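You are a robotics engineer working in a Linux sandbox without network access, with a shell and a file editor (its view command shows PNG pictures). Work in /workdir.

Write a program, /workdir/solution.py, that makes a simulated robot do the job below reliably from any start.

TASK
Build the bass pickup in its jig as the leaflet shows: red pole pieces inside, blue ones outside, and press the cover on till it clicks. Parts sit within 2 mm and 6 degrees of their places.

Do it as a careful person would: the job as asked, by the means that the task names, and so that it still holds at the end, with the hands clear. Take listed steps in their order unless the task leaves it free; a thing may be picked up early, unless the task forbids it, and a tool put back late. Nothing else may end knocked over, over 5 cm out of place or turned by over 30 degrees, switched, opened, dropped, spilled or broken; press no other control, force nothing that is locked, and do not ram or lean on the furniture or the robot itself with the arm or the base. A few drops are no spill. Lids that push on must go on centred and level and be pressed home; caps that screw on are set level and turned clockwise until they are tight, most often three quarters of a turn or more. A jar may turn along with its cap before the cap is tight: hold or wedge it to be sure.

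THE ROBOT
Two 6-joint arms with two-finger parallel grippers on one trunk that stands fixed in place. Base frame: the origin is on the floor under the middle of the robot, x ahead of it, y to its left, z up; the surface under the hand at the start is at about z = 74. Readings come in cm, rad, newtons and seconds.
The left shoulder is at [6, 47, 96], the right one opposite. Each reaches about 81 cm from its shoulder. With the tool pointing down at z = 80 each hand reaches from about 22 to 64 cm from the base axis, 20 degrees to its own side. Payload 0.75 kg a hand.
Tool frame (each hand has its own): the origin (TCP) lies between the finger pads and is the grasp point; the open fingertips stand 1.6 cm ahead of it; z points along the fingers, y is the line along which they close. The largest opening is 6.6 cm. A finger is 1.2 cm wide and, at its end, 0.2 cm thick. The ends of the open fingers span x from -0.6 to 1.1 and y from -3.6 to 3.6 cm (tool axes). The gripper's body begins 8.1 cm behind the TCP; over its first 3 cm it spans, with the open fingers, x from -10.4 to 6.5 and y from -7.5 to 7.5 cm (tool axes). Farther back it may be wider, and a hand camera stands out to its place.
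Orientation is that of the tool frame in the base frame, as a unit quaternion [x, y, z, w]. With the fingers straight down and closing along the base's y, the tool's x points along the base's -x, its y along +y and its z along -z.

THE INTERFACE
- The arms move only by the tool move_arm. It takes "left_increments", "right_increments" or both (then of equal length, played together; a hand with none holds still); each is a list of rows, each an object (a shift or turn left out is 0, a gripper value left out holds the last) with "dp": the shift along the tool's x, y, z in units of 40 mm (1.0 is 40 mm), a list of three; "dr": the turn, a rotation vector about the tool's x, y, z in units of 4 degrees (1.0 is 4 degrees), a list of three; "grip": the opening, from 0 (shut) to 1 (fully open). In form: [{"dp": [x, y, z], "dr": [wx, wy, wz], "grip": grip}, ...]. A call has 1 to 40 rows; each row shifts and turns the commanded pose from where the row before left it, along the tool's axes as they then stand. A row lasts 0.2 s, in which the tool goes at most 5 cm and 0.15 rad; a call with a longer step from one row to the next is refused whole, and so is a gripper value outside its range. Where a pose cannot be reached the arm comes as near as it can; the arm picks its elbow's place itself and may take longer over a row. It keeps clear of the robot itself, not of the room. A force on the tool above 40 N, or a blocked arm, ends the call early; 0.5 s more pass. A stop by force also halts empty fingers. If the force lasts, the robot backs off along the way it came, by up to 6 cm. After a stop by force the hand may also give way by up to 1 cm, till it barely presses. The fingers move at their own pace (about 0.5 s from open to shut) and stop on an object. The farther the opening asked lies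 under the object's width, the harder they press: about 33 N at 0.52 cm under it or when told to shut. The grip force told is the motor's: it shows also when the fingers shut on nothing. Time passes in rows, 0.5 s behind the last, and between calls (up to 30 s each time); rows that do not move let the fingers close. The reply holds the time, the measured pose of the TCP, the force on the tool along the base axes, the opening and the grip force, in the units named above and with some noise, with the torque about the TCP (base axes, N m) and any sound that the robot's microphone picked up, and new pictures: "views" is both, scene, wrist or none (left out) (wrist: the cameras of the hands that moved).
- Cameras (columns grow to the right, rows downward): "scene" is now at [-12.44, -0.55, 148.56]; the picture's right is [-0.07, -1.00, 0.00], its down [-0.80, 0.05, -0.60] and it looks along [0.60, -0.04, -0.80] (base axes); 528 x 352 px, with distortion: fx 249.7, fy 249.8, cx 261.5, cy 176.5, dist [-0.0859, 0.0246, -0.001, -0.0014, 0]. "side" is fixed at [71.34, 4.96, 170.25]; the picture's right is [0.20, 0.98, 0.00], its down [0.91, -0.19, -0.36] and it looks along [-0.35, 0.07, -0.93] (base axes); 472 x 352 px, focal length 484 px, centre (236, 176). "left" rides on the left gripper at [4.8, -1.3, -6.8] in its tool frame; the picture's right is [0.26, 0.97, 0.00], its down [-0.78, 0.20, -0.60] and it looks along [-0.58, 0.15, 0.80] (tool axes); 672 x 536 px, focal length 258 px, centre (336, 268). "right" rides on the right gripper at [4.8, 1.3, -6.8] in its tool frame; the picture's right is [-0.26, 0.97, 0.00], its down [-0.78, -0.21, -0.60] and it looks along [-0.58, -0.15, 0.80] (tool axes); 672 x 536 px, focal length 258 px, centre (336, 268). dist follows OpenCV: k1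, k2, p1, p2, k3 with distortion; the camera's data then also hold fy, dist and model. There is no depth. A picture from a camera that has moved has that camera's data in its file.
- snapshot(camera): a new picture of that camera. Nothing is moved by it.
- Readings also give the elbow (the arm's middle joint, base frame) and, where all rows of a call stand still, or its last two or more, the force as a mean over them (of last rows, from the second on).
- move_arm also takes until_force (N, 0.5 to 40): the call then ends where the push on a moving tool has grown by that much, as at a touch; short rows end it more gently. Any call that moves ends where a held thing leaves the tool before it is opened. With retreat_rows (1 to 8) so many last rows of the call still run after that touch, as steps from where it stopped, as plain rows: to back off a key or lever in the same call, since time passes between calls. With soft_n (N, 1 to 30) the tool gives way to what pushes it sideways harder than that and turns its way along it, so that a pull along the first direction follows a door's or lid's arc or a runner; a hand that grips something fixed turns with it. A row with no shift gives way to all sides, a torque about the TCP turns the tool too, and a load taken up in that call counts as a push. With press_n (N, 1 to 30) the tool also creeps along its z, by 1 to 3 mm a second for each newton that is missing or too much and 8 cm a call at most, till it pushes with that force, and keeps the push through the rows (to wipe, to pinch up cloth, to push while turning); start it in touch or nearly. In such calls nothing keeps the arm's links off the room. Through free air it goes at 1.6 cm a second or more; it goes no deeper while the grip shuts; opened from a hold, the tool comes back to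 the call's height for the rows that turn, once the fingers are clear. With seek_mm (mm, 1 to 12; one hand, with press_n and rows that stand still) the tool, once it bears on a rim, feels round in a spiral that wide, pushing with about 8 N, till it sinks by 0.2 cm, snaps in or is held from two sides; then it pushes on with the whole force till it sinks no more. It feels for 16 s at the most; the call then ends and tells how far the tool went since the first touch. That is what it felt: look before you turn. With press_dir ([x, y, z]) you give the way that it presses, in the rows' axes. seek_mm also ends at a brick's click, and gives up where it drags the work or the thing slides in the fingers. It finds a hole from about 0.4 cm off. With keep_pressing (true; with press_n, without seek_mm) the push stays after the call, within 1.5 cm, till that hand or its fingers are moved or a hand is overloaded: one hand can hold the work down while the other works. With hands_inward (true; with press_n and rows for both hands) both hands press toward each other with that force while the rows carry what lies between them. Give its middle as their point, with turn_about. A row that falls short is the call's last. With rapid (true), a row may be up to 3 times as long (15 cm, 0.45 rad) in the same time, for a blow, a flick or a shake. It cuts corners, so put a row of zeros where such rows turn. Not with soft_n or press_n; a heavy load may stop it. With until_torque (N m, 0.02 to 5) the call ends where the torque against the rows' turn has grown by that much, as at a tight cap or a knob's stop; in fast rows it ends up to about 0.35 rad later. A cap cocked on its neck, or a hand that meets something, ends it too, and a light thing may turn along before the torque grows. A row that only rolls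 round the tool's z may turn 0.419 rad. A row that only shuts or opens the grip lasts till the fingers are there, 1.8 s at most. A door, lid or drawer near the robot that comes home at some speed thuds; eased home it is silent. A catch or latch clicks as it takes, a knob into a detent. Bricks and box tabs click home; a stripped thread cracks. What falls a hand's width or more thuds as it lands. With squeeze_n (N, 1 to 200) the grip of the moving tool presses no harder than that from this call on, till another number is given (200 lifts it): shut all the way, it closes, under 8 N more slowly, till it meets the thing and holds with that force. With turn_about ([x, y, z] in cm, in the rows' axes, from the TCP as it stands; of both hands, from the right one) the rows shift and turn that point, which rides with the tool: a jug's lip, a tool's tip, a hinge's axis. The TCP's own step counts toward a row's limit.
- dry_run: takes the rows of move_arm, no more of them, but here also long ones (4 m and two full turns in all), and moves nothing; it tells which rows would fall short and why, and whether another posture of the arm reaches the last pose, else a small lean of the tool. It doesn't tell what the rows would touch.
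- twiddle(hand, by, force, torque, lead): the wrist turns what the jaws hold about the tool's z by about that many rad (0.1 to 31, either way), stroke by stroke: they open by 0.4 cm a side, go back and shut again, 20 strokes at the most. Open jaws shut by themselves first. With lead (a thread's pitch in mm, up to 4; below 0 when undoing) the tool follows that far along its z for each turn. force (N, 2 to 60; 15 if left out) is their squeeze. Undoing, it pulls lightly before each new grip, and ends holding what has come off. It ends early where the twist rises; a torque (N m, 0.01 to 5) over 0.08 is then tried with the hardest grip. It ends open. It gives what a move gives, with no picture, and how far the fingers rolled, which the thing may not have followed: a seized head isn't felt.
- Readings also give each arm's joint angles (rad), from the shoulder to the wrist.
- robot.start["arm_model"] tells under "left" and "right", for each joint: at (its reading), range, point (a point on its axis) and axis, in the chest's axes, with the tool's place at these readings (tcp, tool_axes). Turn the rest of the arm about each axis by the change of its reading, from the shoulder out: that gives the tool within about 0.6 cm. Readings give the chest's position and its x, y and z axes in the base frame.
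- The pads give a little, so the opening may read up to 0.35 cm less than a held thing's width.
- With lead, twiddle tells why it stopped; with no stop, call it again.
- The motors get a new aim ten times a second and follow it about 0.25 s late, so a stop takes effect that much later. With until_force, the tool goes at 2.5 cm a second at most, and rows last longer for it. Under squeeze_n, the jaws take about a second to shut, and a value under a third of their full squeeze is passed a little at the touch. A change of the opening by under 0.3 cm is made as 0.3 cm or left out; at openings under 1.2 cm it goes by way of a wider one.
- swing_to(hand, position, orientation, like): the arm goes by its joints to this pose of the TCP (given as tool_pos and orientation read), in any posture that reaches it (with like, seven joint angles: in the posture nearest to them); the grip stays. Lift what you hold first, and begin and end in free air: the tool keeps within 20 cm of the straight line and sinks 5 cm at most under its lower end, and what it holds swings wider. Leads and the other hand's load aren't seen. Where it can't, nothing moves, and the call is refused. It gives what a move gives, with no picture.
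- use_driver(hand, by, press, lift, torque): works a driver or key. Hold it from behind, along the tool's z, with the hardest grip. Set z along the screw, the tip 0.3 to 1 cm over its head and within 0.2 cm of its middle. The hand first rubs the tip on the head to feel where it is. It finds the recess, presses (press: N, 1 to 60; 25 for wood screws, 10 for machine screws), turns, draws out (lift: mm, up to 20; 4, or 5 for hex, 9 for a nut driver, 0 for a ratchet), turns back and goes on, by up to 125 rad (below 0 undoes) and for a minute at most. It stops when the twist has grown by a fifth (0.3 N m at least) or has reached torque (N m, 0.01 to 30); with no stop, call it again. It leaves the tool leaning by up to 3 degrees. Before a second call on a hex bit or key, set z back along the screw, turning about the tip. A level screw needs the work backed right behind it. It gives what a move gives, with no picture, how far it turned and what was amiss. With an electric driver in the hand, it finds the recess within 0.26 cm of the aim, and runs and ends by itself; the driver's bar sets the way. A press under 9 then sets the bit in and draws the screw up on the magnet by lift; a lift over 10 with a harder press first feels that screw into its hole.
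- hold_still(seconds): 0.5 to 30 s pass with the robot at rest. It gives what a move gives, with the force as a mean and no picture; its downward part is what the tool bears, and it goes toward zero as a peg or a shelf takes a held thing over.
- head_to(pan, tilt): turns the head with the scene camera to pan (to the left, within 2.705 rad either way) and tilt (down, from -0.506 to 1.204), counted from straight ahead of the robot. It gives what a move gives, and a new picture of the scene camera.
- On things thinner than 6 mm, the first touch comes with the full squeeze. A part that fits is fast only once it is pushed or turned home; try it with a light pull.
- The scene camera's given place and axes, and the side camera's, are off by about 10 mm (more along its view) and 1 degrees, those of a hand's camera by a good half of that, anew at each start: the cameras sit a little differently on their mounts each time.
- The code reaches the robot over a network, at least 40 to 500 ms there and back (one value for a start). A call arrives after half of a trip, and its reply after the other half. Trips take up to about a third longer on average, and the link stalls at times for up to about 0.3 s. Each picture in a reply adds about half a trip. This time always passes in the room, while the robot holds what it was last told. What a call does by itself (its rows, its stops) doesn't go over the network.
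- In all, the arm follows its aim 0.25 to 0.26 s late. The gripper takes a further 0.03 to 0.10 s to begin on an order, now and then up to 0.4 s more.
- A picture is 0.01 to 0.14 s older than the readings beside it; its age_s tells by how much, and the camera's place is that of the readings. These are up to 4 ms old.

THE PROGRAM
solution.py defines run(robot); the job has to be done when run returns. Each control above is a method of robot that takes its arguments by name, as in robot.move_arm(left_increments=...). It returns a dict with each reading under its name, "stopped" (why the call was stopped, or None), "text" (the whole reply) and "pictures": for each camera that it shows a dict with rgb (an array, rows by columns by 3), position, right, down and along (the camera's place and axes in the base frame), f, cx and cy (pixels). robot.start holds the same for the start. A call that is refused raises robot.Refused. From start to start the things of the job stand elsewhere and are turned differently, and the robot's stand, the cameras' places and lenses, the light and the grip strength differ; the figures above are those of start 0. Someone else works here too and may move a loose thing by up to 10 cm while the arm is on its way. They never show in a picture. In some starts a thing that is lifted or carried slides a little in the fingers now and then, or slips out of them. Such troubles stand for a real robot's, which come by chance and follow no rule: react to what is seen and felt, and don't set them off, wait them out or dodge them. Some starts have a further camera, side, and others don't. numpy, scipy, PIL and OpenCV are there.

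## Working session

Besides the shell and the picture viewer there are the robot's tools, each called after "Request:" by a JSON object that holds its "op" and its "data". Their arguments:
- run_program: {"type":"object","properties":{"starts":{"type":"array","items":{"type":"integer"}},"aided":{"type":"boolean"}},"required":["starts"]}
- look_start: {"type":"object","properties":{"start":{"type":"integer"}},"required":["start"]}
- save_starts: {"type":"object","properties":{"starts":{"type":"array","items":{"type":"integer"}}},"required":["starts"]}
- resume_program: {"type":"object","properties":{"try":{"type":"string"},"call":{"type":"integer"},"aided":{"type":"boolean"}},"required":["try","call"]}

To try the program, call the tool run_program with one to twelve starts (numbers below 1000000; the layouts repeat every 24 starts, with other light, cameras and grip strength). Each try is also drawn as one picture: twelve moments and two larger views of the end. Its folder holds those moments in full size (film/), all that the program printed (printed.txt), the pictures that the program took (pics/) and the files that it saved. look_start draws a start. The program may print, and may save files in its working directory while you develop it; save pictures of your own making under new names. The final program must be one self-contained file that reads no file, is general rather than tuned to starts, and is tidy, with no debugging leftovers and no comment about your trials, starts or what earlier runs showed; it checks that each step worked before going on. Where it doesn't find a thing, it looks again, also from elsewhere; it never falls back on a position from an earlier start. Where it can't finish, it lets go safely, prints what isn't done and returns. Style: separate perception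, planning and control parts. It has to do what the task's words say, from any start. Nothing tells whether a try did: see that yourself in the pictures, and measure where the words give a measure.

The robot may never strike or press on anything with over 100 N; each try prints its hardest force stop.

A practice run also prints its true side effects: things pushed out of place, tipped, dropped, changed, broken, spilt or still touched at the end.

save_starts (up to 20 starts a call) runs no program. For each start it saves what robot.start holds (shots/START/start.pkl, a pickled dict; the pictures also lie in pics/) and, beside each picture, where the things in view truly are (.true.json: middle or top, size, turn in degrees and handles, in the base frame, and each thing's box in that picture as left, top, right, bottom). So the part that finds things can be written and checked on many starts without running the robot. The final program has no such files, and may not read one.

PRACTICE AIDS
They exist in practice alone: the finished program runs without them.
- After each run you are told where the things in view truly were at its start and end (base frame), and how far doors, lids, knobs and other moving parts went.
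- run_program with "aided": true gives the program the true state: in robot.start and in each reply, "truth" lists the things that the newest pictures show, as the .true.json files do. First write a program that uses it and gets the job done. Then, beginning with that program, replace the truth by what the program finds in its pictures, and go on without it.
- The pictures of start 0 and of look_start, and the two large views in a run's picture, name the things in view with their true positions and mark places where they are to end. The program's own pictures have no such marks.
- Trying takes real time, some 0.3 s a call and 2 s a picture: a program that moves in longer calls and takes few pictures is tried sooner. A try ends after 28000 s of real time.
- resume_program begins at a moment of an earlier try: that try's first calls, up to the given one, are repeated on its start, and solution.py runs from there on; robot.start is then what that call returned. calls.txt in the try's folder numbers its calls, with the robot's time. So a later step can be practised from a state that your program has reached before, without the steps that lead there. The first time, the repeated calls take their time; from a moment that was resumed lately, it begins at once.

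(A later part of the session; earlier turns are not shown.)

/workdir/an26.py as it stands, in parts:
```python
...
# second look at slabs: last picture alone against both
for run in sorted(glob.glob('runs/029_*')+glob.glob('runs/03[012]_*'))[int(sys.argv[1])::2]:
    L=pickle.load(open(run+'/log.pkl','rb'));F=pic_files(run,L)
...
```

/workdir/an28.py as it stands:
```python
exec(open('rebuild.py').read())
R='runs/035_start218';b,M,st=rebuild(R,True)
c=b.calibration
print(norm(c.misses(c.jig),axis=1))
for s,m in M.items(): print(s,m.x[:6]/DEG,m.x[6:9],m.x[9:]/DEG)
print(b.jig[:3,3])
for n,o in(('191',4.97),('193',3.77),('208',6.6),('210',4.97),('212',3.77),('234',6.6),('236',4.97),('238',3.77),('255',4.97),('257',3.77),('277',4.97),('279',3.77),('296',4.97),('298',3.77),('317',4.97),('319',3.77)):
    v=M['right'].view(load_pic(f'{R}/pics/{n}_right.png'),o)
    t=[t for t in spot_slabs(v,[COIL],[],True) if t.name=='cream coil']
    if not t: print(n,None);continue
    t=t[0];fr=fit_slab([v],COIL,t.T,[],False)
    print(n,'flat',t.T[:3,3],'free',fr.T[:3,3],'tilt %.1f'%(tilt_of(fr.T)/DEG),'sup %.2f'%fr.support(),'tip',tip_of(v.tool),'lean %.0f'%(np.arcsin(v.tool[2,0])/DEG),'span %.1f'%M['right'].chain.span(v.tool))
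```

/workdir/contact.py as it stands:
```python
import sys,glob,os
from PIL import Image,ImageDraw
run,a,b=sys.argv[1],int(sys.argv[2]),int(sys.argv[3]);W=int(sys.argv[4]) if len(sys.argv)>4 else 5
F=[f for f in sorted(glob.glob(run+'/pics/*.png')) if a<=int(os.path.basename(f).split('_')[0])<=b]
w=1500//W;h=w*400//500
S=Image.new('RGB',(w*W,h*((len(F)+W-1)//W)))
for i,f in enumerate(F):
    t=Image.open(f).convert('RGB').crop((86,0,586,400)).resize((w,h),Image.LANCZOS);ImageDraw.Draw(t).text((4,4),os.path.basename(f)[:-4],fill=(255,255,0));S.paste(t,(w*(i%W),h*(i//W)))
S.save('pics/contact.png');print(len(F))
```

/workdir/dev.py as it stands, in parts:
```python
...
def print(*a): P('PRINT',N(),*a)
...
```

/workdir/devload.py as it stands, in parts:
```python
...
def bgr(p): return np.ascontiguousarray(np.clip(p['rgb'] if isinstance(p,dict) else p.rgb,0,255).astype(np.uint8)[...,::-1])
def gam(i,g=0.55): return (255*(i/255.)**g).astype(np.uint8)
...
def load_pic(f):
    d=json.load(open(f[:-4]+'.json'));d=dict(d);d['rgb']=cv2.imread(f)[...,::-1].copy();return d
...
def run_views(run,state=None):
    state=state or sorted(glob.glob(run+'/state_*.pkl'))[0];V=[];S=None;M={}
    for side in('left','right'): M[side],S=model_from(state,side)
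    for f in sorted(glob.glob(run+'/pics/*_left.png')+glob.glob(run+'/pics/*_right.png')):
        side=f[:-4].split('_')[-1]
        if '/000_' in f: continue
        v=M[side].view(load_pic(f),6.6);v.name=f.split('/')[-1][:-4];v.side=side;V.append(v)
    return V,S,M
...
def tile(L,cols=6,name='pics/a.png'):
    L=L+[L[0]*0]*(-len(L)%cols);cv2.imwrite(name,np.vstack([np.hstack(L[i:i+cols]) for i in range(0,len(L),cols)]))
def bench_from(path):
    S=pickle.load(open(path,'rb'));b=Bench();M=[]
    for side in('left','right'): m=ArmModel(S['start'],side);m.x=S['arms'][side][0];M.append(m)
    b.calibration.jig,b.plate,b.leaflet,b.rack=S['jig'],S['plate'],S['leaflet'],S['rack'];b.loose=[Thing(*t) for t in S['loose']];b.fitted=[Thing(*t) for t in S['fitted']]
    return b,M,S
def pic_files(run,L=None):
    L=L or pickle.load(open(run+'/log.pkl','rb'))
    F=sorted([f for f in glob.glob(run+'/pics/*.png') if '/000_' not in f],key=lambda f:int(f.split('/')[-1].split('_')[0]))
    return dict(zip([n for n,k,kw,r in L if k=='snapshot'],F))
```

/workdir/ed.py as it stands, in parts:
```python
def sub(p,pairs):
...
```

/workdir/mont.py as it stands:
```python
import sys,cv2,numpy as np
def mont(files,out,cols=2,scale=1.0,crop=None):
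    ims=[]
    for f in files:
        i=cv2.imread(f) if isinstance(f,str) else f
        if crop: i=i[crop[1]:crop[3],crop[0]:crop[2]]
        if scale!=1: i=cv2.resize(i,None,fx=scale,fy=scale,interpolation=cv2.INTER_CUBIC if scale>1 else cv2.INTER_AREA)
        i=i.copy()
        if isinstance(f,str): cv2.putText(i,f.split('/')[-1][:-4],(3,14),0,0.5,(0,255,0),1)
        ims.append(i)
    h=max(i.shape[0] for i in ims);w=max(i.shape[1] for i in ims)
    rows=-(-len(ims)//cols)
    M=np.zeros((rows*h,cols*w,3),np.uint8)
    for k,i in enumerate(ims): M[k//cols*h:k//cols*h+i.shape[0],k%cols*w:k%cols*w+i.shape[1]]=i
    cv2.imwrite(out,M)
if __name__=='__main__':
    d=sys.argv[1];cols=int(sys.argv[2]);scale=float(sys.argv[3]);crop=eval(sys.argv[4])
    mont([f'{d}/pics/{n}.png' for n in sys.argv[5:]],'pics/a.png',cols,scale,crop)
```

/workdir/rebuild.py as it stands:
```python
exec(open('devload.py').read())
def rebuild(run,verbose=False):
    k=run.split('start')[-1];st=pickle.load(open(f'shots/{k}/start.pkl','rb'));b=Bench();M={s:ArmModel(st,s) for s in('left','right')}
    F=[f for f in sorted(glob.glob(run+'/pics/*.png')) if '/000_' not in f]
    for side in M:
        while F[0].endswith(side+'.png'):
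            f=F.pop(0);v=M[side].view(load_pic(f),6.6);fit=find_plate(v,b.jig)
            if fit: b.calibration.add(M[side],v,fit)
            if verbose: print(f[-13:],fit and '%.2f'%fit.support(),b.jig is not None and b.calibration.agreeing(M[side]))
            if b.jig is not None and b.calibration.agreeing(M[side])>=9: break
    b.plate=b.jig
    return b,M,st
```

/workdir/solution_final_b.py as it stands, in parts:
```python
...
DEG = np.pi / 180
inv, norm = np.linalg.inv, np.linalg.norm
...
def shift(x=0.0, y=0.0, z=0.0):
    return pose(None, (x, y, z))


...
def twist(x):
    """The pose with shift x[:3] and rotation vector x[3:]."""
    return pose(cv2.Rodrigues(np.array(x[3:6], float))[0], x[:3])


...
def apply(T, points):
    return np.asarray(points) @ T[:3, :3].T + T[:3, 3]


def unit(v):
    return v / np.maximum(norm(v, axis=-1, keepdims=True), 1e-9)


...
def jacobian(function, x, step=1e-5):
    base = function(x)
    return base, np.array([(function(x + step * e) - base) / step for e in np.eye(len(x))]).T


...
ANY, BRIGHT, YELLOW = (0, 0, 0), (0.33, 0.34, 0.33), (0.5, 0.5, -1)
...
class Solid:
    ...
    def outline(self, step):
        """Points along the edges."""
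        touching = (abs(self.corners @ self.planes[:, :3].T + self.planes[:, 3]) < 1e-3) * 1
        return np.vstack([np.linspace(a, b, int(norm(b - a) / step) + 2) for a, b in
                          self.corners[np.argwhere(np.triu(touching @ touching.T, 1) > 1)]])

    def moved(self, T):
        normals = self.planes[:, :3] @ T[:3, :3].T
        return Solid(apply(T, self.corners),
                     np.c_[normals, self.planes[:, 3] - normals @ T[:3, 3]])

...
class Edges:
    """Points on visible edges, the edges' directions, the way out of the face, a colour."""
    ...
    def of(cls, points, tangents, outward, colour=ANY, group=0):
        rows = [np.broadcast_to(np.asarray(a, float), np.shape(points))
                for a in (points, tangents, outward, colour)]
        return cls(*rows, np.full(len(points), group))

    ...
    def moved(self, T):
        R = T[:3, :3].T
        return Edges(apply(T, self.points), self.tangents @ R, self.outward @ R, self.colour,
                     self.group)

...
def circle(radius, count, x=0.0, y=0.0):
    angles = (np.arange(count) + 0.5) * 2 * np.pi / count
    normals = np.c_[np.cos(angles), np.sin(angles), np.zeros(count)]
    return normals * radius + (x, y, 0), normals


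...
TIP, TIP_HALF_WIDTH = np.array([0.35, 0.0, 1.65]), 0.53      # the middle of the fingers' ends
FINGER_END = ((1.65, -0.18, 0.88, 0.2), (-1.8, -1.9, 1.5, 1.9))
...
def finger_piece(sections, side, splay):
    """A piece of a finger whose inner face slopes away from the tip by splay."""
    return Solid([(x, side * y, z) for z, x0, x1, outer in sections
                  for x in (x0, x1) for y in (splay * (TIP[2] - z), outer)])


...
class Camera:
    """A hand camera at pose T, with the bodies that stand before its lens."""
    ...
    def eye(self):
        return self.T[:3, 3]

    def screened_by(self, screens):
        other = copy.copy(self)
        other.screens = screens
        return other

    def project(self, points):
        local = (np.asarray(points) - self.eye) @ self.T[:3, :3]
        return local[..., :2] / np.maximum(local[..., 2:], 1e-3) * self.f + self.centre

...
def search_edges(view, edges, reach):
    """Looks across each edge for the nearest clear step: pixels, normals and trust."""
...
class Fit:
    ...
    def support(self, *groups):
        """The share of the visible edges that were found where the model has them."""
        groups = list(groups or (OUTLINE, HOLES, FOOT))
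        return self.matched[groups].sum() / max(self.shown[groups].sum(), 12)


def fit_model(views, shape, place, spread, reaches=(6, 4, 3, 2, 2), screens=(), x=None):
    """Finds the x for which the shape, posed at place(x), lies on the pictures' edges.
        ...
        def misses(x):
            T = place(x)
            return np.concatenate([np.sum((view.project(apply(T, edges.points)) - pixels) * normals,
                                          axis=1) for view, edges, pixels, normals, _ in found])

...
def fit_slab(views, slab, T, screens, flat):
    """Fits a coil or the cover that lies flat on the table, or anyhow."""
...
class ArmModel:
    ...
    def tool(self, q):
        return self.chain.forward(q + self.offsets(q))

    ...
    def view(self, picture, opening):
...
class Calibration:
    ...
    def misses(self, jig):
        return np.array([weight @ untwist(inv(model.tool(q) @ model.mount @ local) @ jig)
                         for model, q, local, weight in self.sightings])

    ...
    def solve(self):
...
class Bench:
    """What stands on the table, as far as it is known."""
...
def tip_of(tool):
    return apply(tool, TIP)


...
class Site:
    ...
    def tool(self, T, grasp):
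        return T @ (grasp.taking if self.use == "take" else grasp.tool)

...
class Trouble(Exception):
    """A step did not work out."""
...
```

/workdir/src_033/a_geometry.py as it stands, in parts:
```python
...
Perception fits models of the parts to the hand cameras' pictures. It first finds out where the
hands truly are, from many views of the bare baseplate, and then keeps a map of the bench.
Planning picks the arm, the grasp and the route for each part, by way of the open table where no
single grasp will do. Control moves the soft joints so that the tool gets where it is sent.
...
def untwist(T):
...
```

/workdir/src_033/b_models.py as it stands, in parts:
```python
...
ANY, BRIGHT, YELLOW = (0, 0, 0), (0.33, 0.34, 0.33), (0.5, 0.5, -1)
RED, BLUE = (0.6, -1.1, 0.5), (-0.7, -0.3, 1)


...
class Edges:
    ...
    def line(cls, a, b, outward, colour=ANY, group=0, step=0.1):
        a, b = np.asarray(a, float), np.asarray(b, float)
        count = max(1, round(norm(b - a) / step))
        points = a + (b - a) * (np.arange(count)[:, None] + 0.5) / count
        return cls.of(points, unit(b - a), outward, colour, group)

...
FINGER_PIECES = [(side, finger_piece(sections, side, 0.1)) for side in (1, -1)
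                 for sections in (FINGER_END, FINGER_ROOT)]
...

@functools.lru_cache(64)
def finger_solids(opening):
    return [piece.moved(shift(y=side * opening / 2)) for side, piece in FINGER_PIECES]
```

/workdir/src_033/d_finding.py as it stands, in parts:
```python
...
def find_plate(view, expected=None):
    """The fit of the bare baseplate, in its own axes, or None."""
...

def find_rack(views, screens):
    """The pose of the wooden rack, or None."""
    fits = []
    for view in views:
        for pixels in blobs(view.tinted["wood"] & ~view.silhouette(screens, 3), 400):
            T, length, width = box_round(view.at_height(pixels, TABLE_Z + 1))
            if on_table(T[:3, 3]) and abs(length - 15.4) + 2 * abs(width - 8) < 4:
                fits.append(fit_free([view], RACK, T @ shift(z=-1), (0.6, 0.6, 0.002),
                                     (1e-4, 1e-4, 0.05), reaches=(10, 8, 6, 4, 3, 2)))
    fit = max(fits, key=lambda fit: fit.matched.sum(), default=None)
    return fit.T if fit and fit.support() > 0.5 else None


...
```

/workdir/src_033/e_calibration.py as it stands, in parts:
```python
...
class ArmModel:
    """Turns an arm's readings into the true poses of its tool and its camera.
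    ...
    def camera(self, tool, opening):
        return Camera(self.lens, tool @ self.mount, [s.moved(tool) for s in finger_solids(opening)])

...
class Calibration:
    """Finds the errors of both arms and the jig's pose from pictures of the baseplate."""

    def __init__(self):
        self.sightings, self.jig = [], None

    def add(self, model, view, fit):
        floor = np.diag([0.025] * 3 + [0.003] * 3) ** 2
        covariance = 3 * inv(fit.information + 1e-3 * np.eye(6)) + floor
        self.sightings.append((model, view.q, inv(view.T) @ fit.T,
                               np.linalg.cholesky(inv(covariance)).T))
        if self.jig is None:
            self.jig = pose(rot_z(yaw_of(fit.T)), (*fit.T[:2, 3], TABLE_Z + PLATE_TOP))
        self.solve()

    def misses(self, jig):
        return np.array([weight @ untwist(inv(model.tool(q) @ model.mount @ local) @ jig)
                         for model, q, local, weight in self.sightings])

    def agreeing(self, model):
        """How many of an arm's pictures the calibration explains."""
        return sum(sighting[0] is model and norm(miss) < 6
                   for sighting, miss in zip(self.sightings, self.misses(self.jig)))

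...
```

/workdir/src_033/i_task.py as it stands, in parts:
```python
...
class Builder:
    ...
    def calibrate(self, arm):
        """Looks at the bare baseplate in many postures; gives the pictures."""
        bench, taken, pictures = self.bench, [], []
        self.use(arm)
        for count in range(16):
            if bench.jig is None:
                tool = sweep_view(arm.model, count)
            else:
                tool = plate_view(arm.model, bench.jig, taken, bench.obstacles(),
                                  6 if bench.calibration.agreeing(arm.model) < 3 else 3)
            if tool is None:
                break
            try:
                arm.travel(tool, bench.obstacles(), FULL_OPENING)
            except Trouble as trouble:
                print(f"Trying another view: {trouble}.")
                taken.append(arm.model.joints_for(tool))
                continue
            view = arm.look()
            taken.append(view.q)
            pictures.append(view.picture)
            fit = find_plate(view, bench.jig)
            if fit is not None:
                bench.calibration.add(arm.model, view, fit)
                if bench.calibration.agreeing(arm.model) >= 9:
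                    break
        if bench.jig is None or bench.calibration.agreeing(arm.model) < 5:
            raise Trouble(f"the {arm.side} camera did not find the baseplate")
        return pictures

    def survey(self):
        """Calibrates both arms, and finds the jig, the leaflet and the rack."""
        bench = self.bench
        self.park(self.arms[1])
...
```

```bash
cd /workdir && cat > an29.py <<'EOF'
exec(open('rebuild.py').read())
R='runs/035_start218';b,M,st=rebuild(R)
L=[]
for side,n in(('right','208'),('right','234'),('left','187'),('left','034')):
    v=M[side].view(load_pic(f'{R}/pics/{n}_{side}.png'),6.6)
    for s in(1,-1):
        p=apply(v.tool,TIP+(0,s*3.3,0));c=v.project(p);h=30;size=360;k=size/2/h
        A=np.array([[k,0,size/2-k*c[0]],[0,k,size/2-k*c[1]]]);im=gam(cv2.warpAffine(bgr(v),A,(size,size),flags=cv2.INTER_CUBIC),.6)
        so=finger_piece(FINGER_END,s,0.1).moved(v.tool@shift(y=s*3.3))
        for q in (v.project(so.outline(.03))-c)*k+size/2: cv2.circle(im,(int(q[0]),int(q[1])),1,(0,255,0),-1)
        cv2.putText(im,f'{side} {n} {s}',(3,14),0,.5,(0,255,255));L.append(im)
tile(L,4)
EOF
python3 an29.py
```

```text
(no output)
```

View /workdir/pics/a.png

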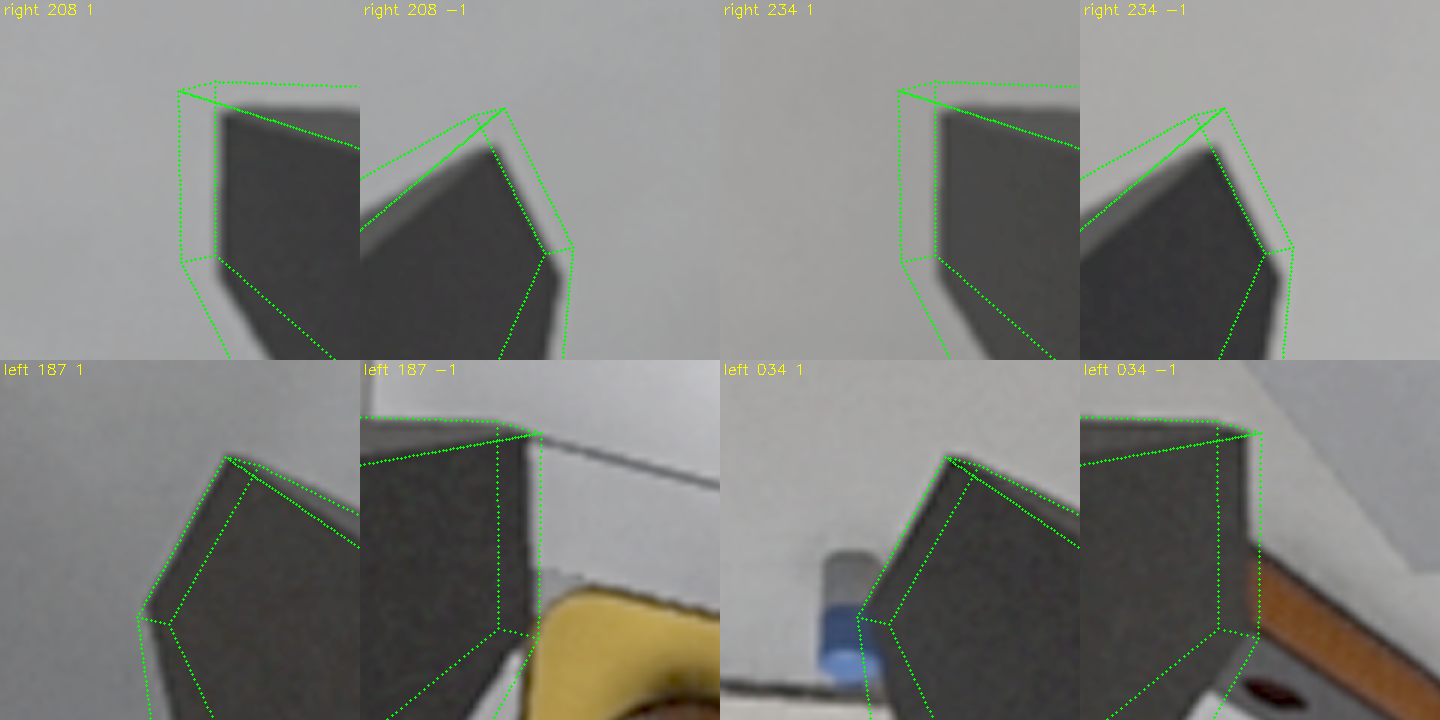

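```bash
cd /workdir
cat > an30.py <<'EOF'
exec(open('devload.py').read())
# median picture of each arm's calibration views, with its calibrated mount
D=[]
for run in sorted(glob.glob('runs/029_*')+glob.glob('runs/03[012]_*')):
    st=min(glob.glob(run+'/state_*.pkl'),key=lambda f:int(f.split('_')[-1][:-4]) if f.split('_')[-1][:-4].isdigit() else 1e9)
    b,M,S=bench_from(st);F=[f for f in sorted(glob.glob(run+'/pics/*.png')) if '/000_' not in f]
    for side,m in zip(('left','right'),M):
        P=[]
        while F[0].endswith(side+'.png') and len(P)<(16 if side=='left' else 9): P.append(load_pic(F.pop(0)))
        V=[m.view(p,6.6) for p in P]
        D.append(dict(run=run,side=side,mount=m.mount,x=m.x,pic={**P[0],'rgb':np.median([v.rgb for v in V],0).clip(0,255).astype(np.uint8)}))
pickle.dump(D,open('fingers.pkl','wb'))
L=[]
for d in D[:8]:
    c=Camera(d['pic'],d['mount'])
    for s in(1,-1):
        p=TIP+(0,s*3.3,0);u=c.project(p)+(s*35,25);h=70;size=360;k=size/2/h
        A=np.array([[k,0,size/2-k*u[0]],[0,k,size/2-k*u[1]]]);im=gam(cv2.warpAffine(bgr(d['pic']),A,(size,size),flags=cv2.INTER_CUBIC),.6)
        so=finger_piece(FINGER_END,s,0.1).moved(shift(y=s*3.3))
        for q in (c.project(so.outline(.1))-u)*k+size/2: cv2.circle(im,(int(q[0]),int(q[1])),1,(0,255,0),-1)
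        cv2.putText(im,f"{d['side']} {s}",(3,14),0,.5,(0,255,255));L.append(im)
tile(L[:12],4)
EOF
timeout 550 python3 an30.py
```

```text
(no output)
```

View /workdir/pics/a.png

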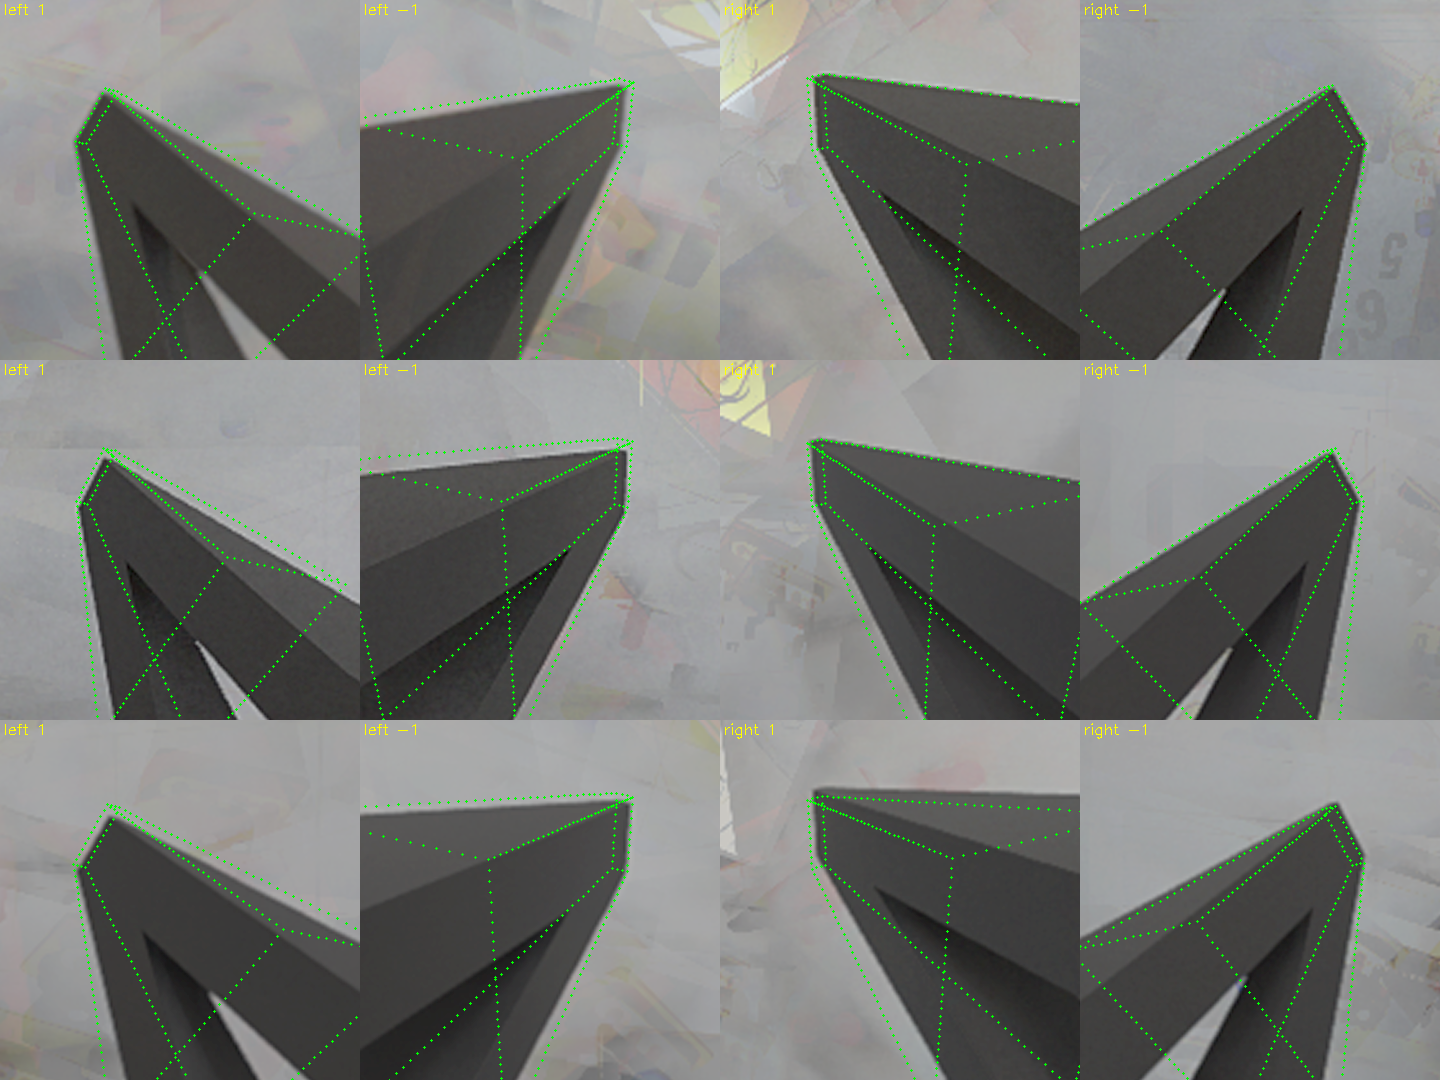

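```bash
cd /workdir && cat > an31.py <<'EOF'
exec(open('devload.py').read())
D=pickle.load(open('fingers.pkl','rb'))
DARK=tuple(-np.array(BRIGHT))
class Ends:
    def __init__(s,P,n=(14,8,14)):
        P=np.reshape(P,(4,3));E=None
        for side in(1,-1):
            Q=P*(1,side,1)
            for a,b,out,k in zip(Q,Q[1:],((-1,-side,0),(0,-side,1),(1,side,1)),n):
                t=np.linspace(.12,.88,k)[:,None];e=Edges.of(a+(b-a)*t,unit(b-a),unit(np.array(out,float)),DARK);E=e if E is None else E+e
        s.E=E
    def edges(s,eye): return s.E
V=[]
for d in D:
    v=Camera(d['pic'],d['mount']);v.rgb=d['pic']['rgb'].astype(np.float32);v.grain=1.0;V.append(v)
P0=np.array([[-1.15,3.5,-0.35],[-.18,3.3,1.65],[.88,3.3,1.65],[1.23,4.46,-0.35]])
free=[0,1,3,4,5,6,7,8,9,10]
P=P0.ravel().copy();X=np.zeros((len(V),6));sp=np.array([.15]*3+[.3*DEG]*3)
for it,reach in enumerate((7,5,3,2,2)):
    S=Ends(P);A=np.zeros((len(free),)*2);B=np.zeros(len(free));rs=[];keep=[]
    for k,v in enumerate(V):
        px,nr,w=search_edges(v,S.E.moved(twist(X[k])),reach)
        def res(z):
            p=P.copy();p[free]=z[6:];return np.sum((v.project(apply(twist(z[:6]),Ends(p).E.points))-px)*nr,1)
        r,J=jacobian(res,np.r_[X[k],P[free]]);w=w/0.3**2/(1+(r/reach)**2)
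        H=J.T@(J*w[:,None]);g=J.T@(w*r);H[:6,:6]+=np.diag(sp**-2);g[:6]+=X[k]/sp**2
        Hi=inv(H[:6,:6]);A+=H[6:,6:]-H[6:,:6]@Hi@H[:6,6:];B+=g[6:]-H[6:,:6]@Hi@g[:6];keep.append((Hi,H[:6,6:],g[:6]));rs.append(np.sqrt(np.mean(r**2)))
    A+=np.eye(len(free))/.3**2;B+=(P-P0.ravel())[free]/.3**2
    dp=-np.linalg.solve(A,B);P[free]+=dp
    for k,(Hi,C,g) in enumerate(keep): X[k]-=Hi@(g+C@dp)
    print(it,'rms',np.median(rs),np.max(rs))
np.set_printoptions(precision=3)
print(P.reshape(4,3));print('sd',np.sqrt(np.diag(inv(A))))
tip=np.array([apply(twist(x),TIP)-TIP for x in X])*10
for side in('left','right'):
    m=np.array([d['side']==side for d in D]);print(side,'tip mm mean',tip[m].mean(0),'sd',tip[m].std(0),'max',abs(tip[m]).max(0),'turn',X[m,3:].mean(0)/DEG,X[m,3:].std(0)/DEG)
for k in np.argsort(-norm(tip,axis=1))[:10]: print(D[k]['run'],D[k]['side'],tip[k],rs[k])
pickle.dump((P,X),open('fingers_fit.pkl','wb'))
EOF
timeout 550 python3 an31.py
```

```text
0 rms 2.3447671162731325 4.076115743294028
1 rms 0.13840087278468796 1.457034692684369
2 rms 0.08630954865416215 0.29382332174214026
3 rms 0.08575054428200933 0.13181336306241467
4 rms 0.08612502873894713 0.13216923268640243
[[-0.897  3.530 -0.350]
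 [-0.190  3.344  1.722]
 [ 0.825  3.381  1.804]
 [ 1.267  4.308 -0.350]]
sd [ 0.073  0.037  0.048  0.031  0.079  0.039  0.031  0.080  0.026  0.066]
left tip mm mean [-0.213  0.057 -0.344] sd [ 0.529  0.479  0.762] max [ 1.054  1.337  1.870] turn [-0.037  0.033  0.186] [ 0.112  0.100  0.330]
right tip mm mean [ 0.229  0.045  0.350] sd [ 0.592  0.476  1.031] max [ 1.121  1.153  3.206] turn [ 0.046 -0.033 -0.254] [ 0.100  0.098  0.342]
runs/032_start122 right [ 0.060  0.107 -3.206] 0.07475575303562881
runs/030_start49 left [-0.861 -0.473 -1.870] 0.11029498798089106
runs/031_start94 right [ 0.506  0.314  1.753] 0.09695944525157091
runs/031_start49 left [-0.764 -0.488 -1.589] 0.10570991822476479
runs/031_start89 right [ 0.519 -0.145  1.716] 0.05679928264131381
runs/032_start123 right [ 0.976  0.279  1.483] 0.08556493201950971
runs/032_start128 left [-0.705  0.370  1.549] 0.08835475740244356
runs/031_start75 right [-0.475 -0.370  1.571] 0.10210424858399685
runs/030_start60 right [ 0.793 -1.124  0.944] 0.08151264358533598
runs/032_start120 right [-0.579  1.153  1.004] 0.06775402364196058
```

```bash
cd /workdir && sed -e 's/^free=.*/free=[0,1,3,5,6,8,9,10]/' an31.py > an31b.py && timeout 500 python3 an31b.py | head -12; grep -n "BRIGHT" src/*.py
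```

```text
0 rms 2.3447671162731325 4.076115743294028
1 rms 0.24719152725236312 1.4602488663922977
2 rms 0.11100746951795634 0.29767692020648817
3 rms 0.11005965759381794 0.15889054578946582
4 rms 0.11035619493594588 0.16026602248159266
[[-0.730  3.440 -0.350]
 [-0.126  3.300  1.608]
 [ 0.915  3.300  1.608]
 [ 1.298  4.201 -0.350]]
sd [ 0.019  0.003  0.017  0.017  0.017  0.017  0.018  0.015]
left tip mm mean [-0.224 -0.202 -0.367] sd [ 0.526  0.478  0.761] max [ 1.219  0.947  1.951] turn [-0.128  0.014  0.138] [ 0.128  0.082  0.328]
right tip mm mean [ 0.264  0.285  0.347] sd [ 0.599  0.473  1.021] max [ 1.193  1.322  3.205] turn [ 0.133 -0.014 -0.206] [ 0.106  0.092  0.333]
src/b_models.py:15:ANY, BRIGHT, YELLOW = (0, 0, 0), (0.33, 0.34, 0.33), (0.5, 0.5, -1)
src/b_models.py:197:        self.foot = Edges.line(-a, a, -unit(ridge), BRIGHT, FOOT, 1.0)
src/b_models.py:198:        self.sides = (Edges.line(a, a + ridge, unit(a), BRIGHT, OUTLINE, 1.0)
src/b_models.py:199:                      + Edges.line(-a, ridge - a, -unit(a), BRIGHT, OUTLINE, 1.0))
```

```bash
cd /workdir && cp -r src src_035 && python3 - <<'EOF'
from ed import sub
sub('b_models.py',[('''RED, BLUE = (0.6, -1.1, 0.5), (-0.7, -0.3, 1)
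''','''DARK, RED, BLUE = (-0.33, -0.34, -0.33), (0.6, -1.1, 0.5), (-0.7, -0.3, 1)
'''),('''@functools.lru_cache(64)
def finger_solids(opening):
    return [piece.moved(shift(y=side * opening / 2)) for side, piece in FINGER_PIECES]
''','''@functools.lru_cache(64)
def finger_solids(opening):
    return [piece.moved(shift(y=side * opening / 2)) for side, piece in FINGER_PIECES]


class OpenFingers:
    """The outline that the ends of the open fingers show to the hand camera."""
    CORNERS = np.array([(-0.73, 3.44, -0.35), (-0.126, 3.3, 1.61), (0.915, 3.3, 1.61),
                        (1.3, 4.2, -0.35)])
    OUTWARD = unit(np.array([(-1, -1, 0), (0, -1, 1), (1, 1, 1)]))

    def edges(self, eye):
        first, *others = (Edges.line(a * mirror, b * mirror, outward * mirror, DARK, step=0.14)
                          for a, b, outward in zip(self.CORNERS, self.CORNERS[1:], self.OUTWARD)
                          for mirror in ((1, 1, 1), (1, -1, 1)))
        return sum(others, first)
''')])
sub('d_finding.py',[('''def find_rack(views, screens):''','''def find_fingers(views):
    """The fit of the open fingers in the last of a hand's pictures, in tool axes, or None.

    They alone stay in place, so the median of the pictures has them on a plain ground.
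    """
    view = views[-1].screened_by([])
    view.rgb = np.median([other.rgb for other in views], axis=0)
    fit = fit_model([view], OpenFingers(), lambda x: view.tool @ twist(x), [0.5] * 3 + [0.02] * 3,
                    (12, 8, 5, 3, 2, 2))
    return fit if fit.support() > 0.8 else None


def find_rack(views, screens):''')])
sub('e_calibration.py',[('''    """Finds the errors of both arms and the jig's pose from pictures of the baseplate."""
''','''    """Finds the errors of both arms and the jig's pose from sightings of the baseplate.

    A sighting of a hand's own fingers, which has no joint angles, ties its camera to its tool.
    """
'''),('''    def add(self, model, view, fit):
''','''    def add(self, model, view, fit, of_fingers=False):
'''),('''        self.sightings.append((model, view.q, inv(view.T) @ fit.T,
''','''        self.sightings.append((model, None if of_fingers else view.q, inv(view.T) @ fit.T,
'''),('''        return np.array([weight @ untwist(inv(model.tool(q) @ model.mount @ local) @ jig)
                         for model, q, local, weight in self.sightings])
''','''        def expected(model, q):
            return np.eye(4) if q is None else inv(model.tool(q)) @ jig

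        return np.array([weight @ untwist(inv(model.mount @ local) @ expected(model, q))
                         for model, q, local, weight in self.sightings])
''')])
sub('i_task.py',[('''        bench, taken, pictures = self.bench, [], []
''','''        bench, taken, views = self.bench, [], []
'''),('''            pictures.append(view.picture)
''','''            views.append(view)
'''),('''            raise Trouble(f"the {arm.side} camera did not find the baseplate")
        return pictures
''','''            raise Trouble(f"the {arm.side} camera did not find the baseplate")
        fit = find_fingers(views)
        if fit is not None:
            bench.calibration.add(arm.model, views[-1], fit, of_fingers=True)
        return [view.picture for view in views]
''')])
sub('a_geometry.py',[('''hands truly are, from many views of the bare baseplate, and then keeps a map of the bench.
''','''hands truly are, from views of the bare baseplate and the fingers, then keeps a map of the bench.
''')])
EOF
cat > rebuild.py <<'EOF'
exec(open('devload.py').read())
def rebuild(run,verbose=False,fingers=True):
    k=run.split('start')[-1];S=glob.glob(run+'/state_*.pkl')
    st=pickle.load(open(S[0],'rb'))['start'] if S else pickle.load(open(f'shots/{k}/start.pkl','rb'));b=Bench();M={s:ArmModel(st,s) for s in('left','right')}
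    F=[f for f in sorted(glob.glob(run+'/pics/*.png')) if '/000_' not in f];b.ff=[]
    for side in M:
        V=[]
        while F[0].endswith(side+'.png'):
            f=F.pop(0);v=M[side].view(load_pic(f),6.6);V.append(v);fit=find_plate(v,b.jig)
            if fit: b.calibration.add(M[side],v,fit)
            if verbose: print(f[-13:],fit and '%.2f'%fit.support(),b.jig is not None and b.calibration.agreeing(M[side]))
            if b.jig is not None and b.calibration.agreeing(M[side])>=9: break
        if fingers:
            fit=find_fingers(V);b.ff.append(fit)
            if fit: b.calibration.add(M[side],V[-1],fit,of_fingers=True)
    b.plate=b.jig;b.rest=F
    return b,M,st
EOF
python3 an28.py | tail -21 && python3 an29.py
```

```text
068_right.png 1.00 9
[ 1.91  0.88  3.78  1.75  1.43  3.49  2.24  4.43  1.68  1.37  5.57  2.05  1.98  8.16  2.47  3.63  3.82  2.25  1.69  2.06  1.73]
left [ 1.54  0.39 -0.20  1.37  1.90 -1.62] [ 0.27  0.41  1.44] [ 0.51 -0.29 -0.16 -0.15 -0.13]
right [ 1.08  0.68 -1.73  0.90 -3.59 -4.14] [-0.62  0.19  0.31] [-0.49  0.28  0.34 -0.02  0.35]
[ 52.67  11.55  75.70]
191 flat [ 51.22 -13.04  74.08] free [ 51.26 -13.12  74.11] tilt 4.4 sup 1.00 tip [ 51.22 -13.07  81.24] lean 24 span 47.8
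193 flat [ 51.21 -13.02  74.10] free [ 51.18 -12.94  74.11] tilt 4.3 sup 0.99 tip [ 51.25 -12.77  78.41] lean 24 span 48.2
208 flat [ 51.81 -13.76  74.19] free [ 51.89 -13.75  74.08] tilt 1.5 sup 0.94 tip [ 40.59 -15.77  86.16] lean 40 span 36.6
210 flat [ 51.84 -14.09  74.06] free [ 51.85 -14.06  74.02] tilt 2.1 sup 0.98 tip [ 51.55 -13.85  81.28] lean -16 span 51.3
212 flat [ 51.79 -14.14  74.08] free [ 51.79 -14.11  74.06] tilt 1.6 sup 0.97 tip [ 51.68 -14.05  78.02] lean -16 span 50.7
234 flat [ 51.48 -12.95  74.05] free [ 51.53 -12.99  73.97] tilt 0.8 sup 0.92 tip [41.68 -6.42 86.38] lean 39 span 58.6
236 flat [ 51.55 -13.15  73.98] free [ 51.59 -13.24  73.99] tilt 4.4 sup 1.00 tip [ 51.43 -12.76  81.27] lean 9 span 53.5
238 flat [ 51.53 -13.15  74.02] free [ 51.57 -13.22  74.03] tilt 3.7 sup 0.98 tip [ 51.55 -12.99  78.02] lean 9 span 53.3
255 flat [ 51.02 -11.99  74.00] free [ 51.04 -11.97  73.97] tilt 1.5 sup 0.98 tip [ 50.67 -11.63  81.16] lean -27 span 47.8
257 flat [ 51.02 -12.03  74.05] free [ 51.04 -12.03  74.03] tilt 1.3 sup 0.92 tip [ 50.71 -11.93  78.05] lean -28 span 47.3
277 flat [ 50.84 -11.56  74.04] free [ 50.87 -11.54  74.00] tilt 1.5 sup 0.98 tip [ 50.79 -11.40  81.30] lean -28 span 47.7
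279 flat [ 50.83 -11.60  74.04] free [ 50.84 -11.60  74.03] tilt 1.4 sup 0.94 tip [ 50.65 -11.55  78.12] lean -29 span 47.1
296 flat [ 50.10 -10.34  74.03] free [ 50.12 -10.32  74.00] tilt 1.4 sup 0.97 tip [ 49.95 -10.16  81.24] lean -28 span 48.1
298 flat [ 50.09 -10.35  74.05] free [ 50.10 -10.34  74.03] tilt 1.3 sup 0.96 tip [ 49.78 -10.30  78.09] lean -28 span 47.6
317 flat [ 50.22 -10.19  74.13] free [ 50.26 -10.28  74.16] tilt 4.5 sup 1.00 tip [ 50.20 -10.35  81.47] lean 34 span 45.8
319 flat [ 50.22 -10.17  74.15] free [ 50.25 -10.26  74.17] tilt 4.7 sup 1.00 tip [ 50.22 -10.49  78.24] lean 34 span 45.8
```

View /workdir/pics/a.png

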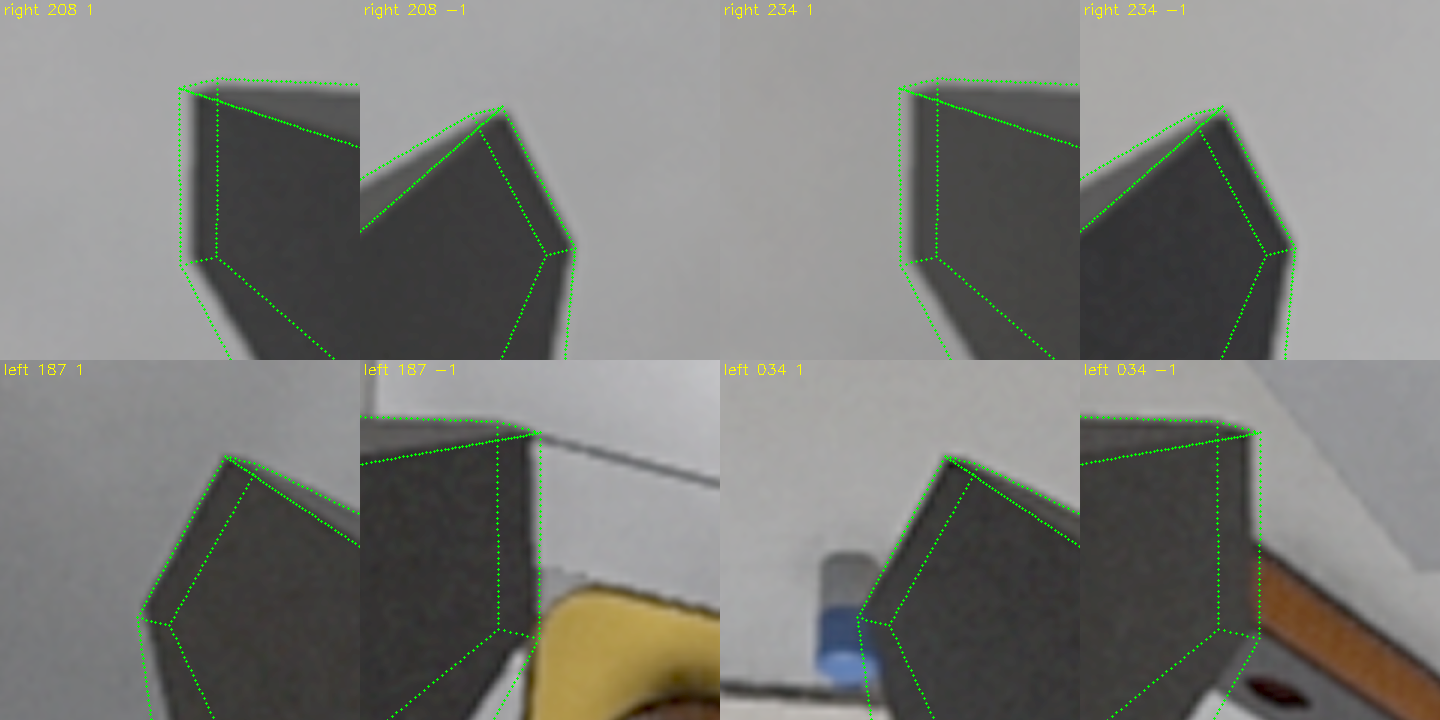

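```bash
cd /workdir && cat > an32.py <<'EOF'
exec(open('rebuild.py').read())
out=[]
for run in sorted(glob.glob('runs/029_*')+glob.glob('runs/03[012]_*'))[int(sys.argv[1])::2]:
    L=pickle.load(open(run+'/log.pkl','rb'));F=pic_files(run,L)
    b1,M1,_=rebuild(run)
    states=sorted((int(f.split('_')[-1][:-4]),f) for f in glob.glob(run+'/state_*.pkl') if f.split('_')[-1][:-4].isdigit())
    rec=dict(run=run,sup=[f and f.support() for f in b1.ff],z=[],miss=[norm(m) for s,m in zip(b1.calibration.sightings,b1.calibration.misses(b1.jig)) if s[1] is None])
    for i,(n,k,kw,r) in enumerate(L):
        rows=kw.get('left_increments') or kw.get('right_increments') or []
        if len(rows)==1 and rows[0].get('grip')==0:
            m_,side,rr=[(m,kw2['camera'],L[j-1][3]) for j,(m,k2,kw2,r2) in enumerate(L[:i]) if k2=='snapshot'][-1]
            if r[side+'_gripper_width']<1.5: continue
            b,M,S=bench_from([f for m,f in states if m<n][-1]);m=M[side=='right'];pic=load_pic(F[m_])
            v=m.view(pic,rr[side+'_gripper_width'])
            c=[t for t in b.loose if not t.is_pole and t.is_flat and norm((t.middle-tip_of(v.tool))[:2])<4.5]
            if not c: continue
            f0=fit_slab([v],c[0].shape,c[0].T,[],True);v1=M1[side].view(pic,rr[side+'_gripper_width'])
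            T=v1.T@inv(v.T)@f0.T;rec['z'].append((side,c[0].name,f0.T[2,3],fit_slab([v1],c[0].shape,T,[],True).T[2,3]))
    out.append(rec);pickle.dump(out,open(f'an32_{sys.argv[1]}.pkl','wb'))
EOF
(timeout 560 python3 an32.py 0 > o1.txt 2>&1 & timeout 560 python3 an32.py 1 > o2.txt 2>&1; wait); cat o1.txt o2.txt | tail; python3 - <<'EOF'
import pickle,numpy as np
R=pickle.load(open('/workdir/an32_0.pkl','rb'))+pickle.load(open('/workdir/an32_1.pkl','rb'))
print(len(R),'support',sorted(round(s or 0,2) for r in R for s in r['sup'])[:8],'miss',np.round(sorted(m for r in R for m in r['miss'])[-6:],1))
for side in('left','right'):
  for name in('black coil','cream coil','cover'):
    z=np.array([z[2:] for r in R for z in r['z'] if z[0]==side and z[1]==name])-74
    print(side,name,len(z),'mean',(10*z.mean(0)).round(2),'sd',(10*z.std(0)).round(2),'max',(10*abs(z).max(0)).round(1))
EOF
```

```text
38 support [np.float64(0.98), np.float64(0.98), np.float64(0.98), np.float64(0.98), np.float64(0.98), np.float64(0.98), np.float64(0.98), np.float64(0.98)] miss [3.5 3.6 3.8 3.8 4.1 4.1]
left black coil 23 mean [0.12 0.28] sd [0.71 0.67] max [1.4 1.7]
left cream coil 25 mean [-0.28 -0.13] sd [0.52 0.51] max [1.1 1.2]
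left cover 17 mean [-0.14  0.11] sd [0.69 0.54] max [2.2 1.2]
right black coil 17 mean [0.33 0.54] sd [1.03 0.96] max [2.8 2.6]
right cream coil 28 mean [-0.22 -0.01] sd [0.75 0.65] max [1.6 1.5]
right cover 26 mean [0.27 0.42] sd [1.   0.84] max [2.6 2.1]
```

```bash
cd /workdir && for k in 216 215; do ls runs/035_start$k/pics/*.png | xargs -n1 basename | sed 's/.png//' | tr '\n' ' '; echo; done; python3 contact.py runs/035_start216 235 470 7
```

```text
000_left 000_right 000_scene 000_side 004_left 007_left 011_left 014_left 018_left 021_left 024_left 027_left 029_left 034_right 037_right 041_right 045_right 049_right 052_right 055_right 060_right 064_right 067_right 069_right 072_right 074_right 076_right 093_right 109_left 111_left 123_left 139_left 144_left 147_right 150_right 165_right 184_left 186_left 202_left 220_left 224_left 227_left 229_left 239_left 263_left 290_left 295_left 297_left 299_left 314_left 330_left 333_left 349_left 353_left 355_left 357_left 373_left 385_left 389_left 391_left 393_left 404_left 406_left 409_left 412_left 427_left 429_left 437_left 460_left 488_left 493_left 495_left 497_left 514_left 533_left 537_left 539_left 541_left 554_left 568_left 572_left 574_left 576_left 588_left 598_left 602_left 604_left 606_left 627_left 646_left 650_left 653_right 656_right 669_right 685_left 687_left 698_left 724_left 727_left 753_left 757_left 
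000_left 000_right 000_scene 000_side 004_left 006_left 009_left 013_left 019_left 024_left 027_left 030_left 032_left 036_right 039_right 043_right 046_right 049_right 053_right 056_right 058_right 062_right 066_right 069_right 072_right 074_right 077_right 081_left 083_left 087_right 089_right 105_right 120_right 125_right 128_left 131_left 156_left 175_left 180_left 182_left 184_left 197_left 210_left 214_left 218_right 220_right 236_right 267_right 286_right 291_right 294_left 296_left 313_left 324_left 328_left 332_right 334_right 347_right 361_right 365_right 368_left 371_left 391_left 404_left 408_left 411_right 413_right 433_right 451_right 456_right 459_left 461_left 464_left 467_left 487_left 504_left 509_left 512_right 514_right 525_right 543_right 547_right 549_right 551_right 569_right 596_right 600_right 
26
```

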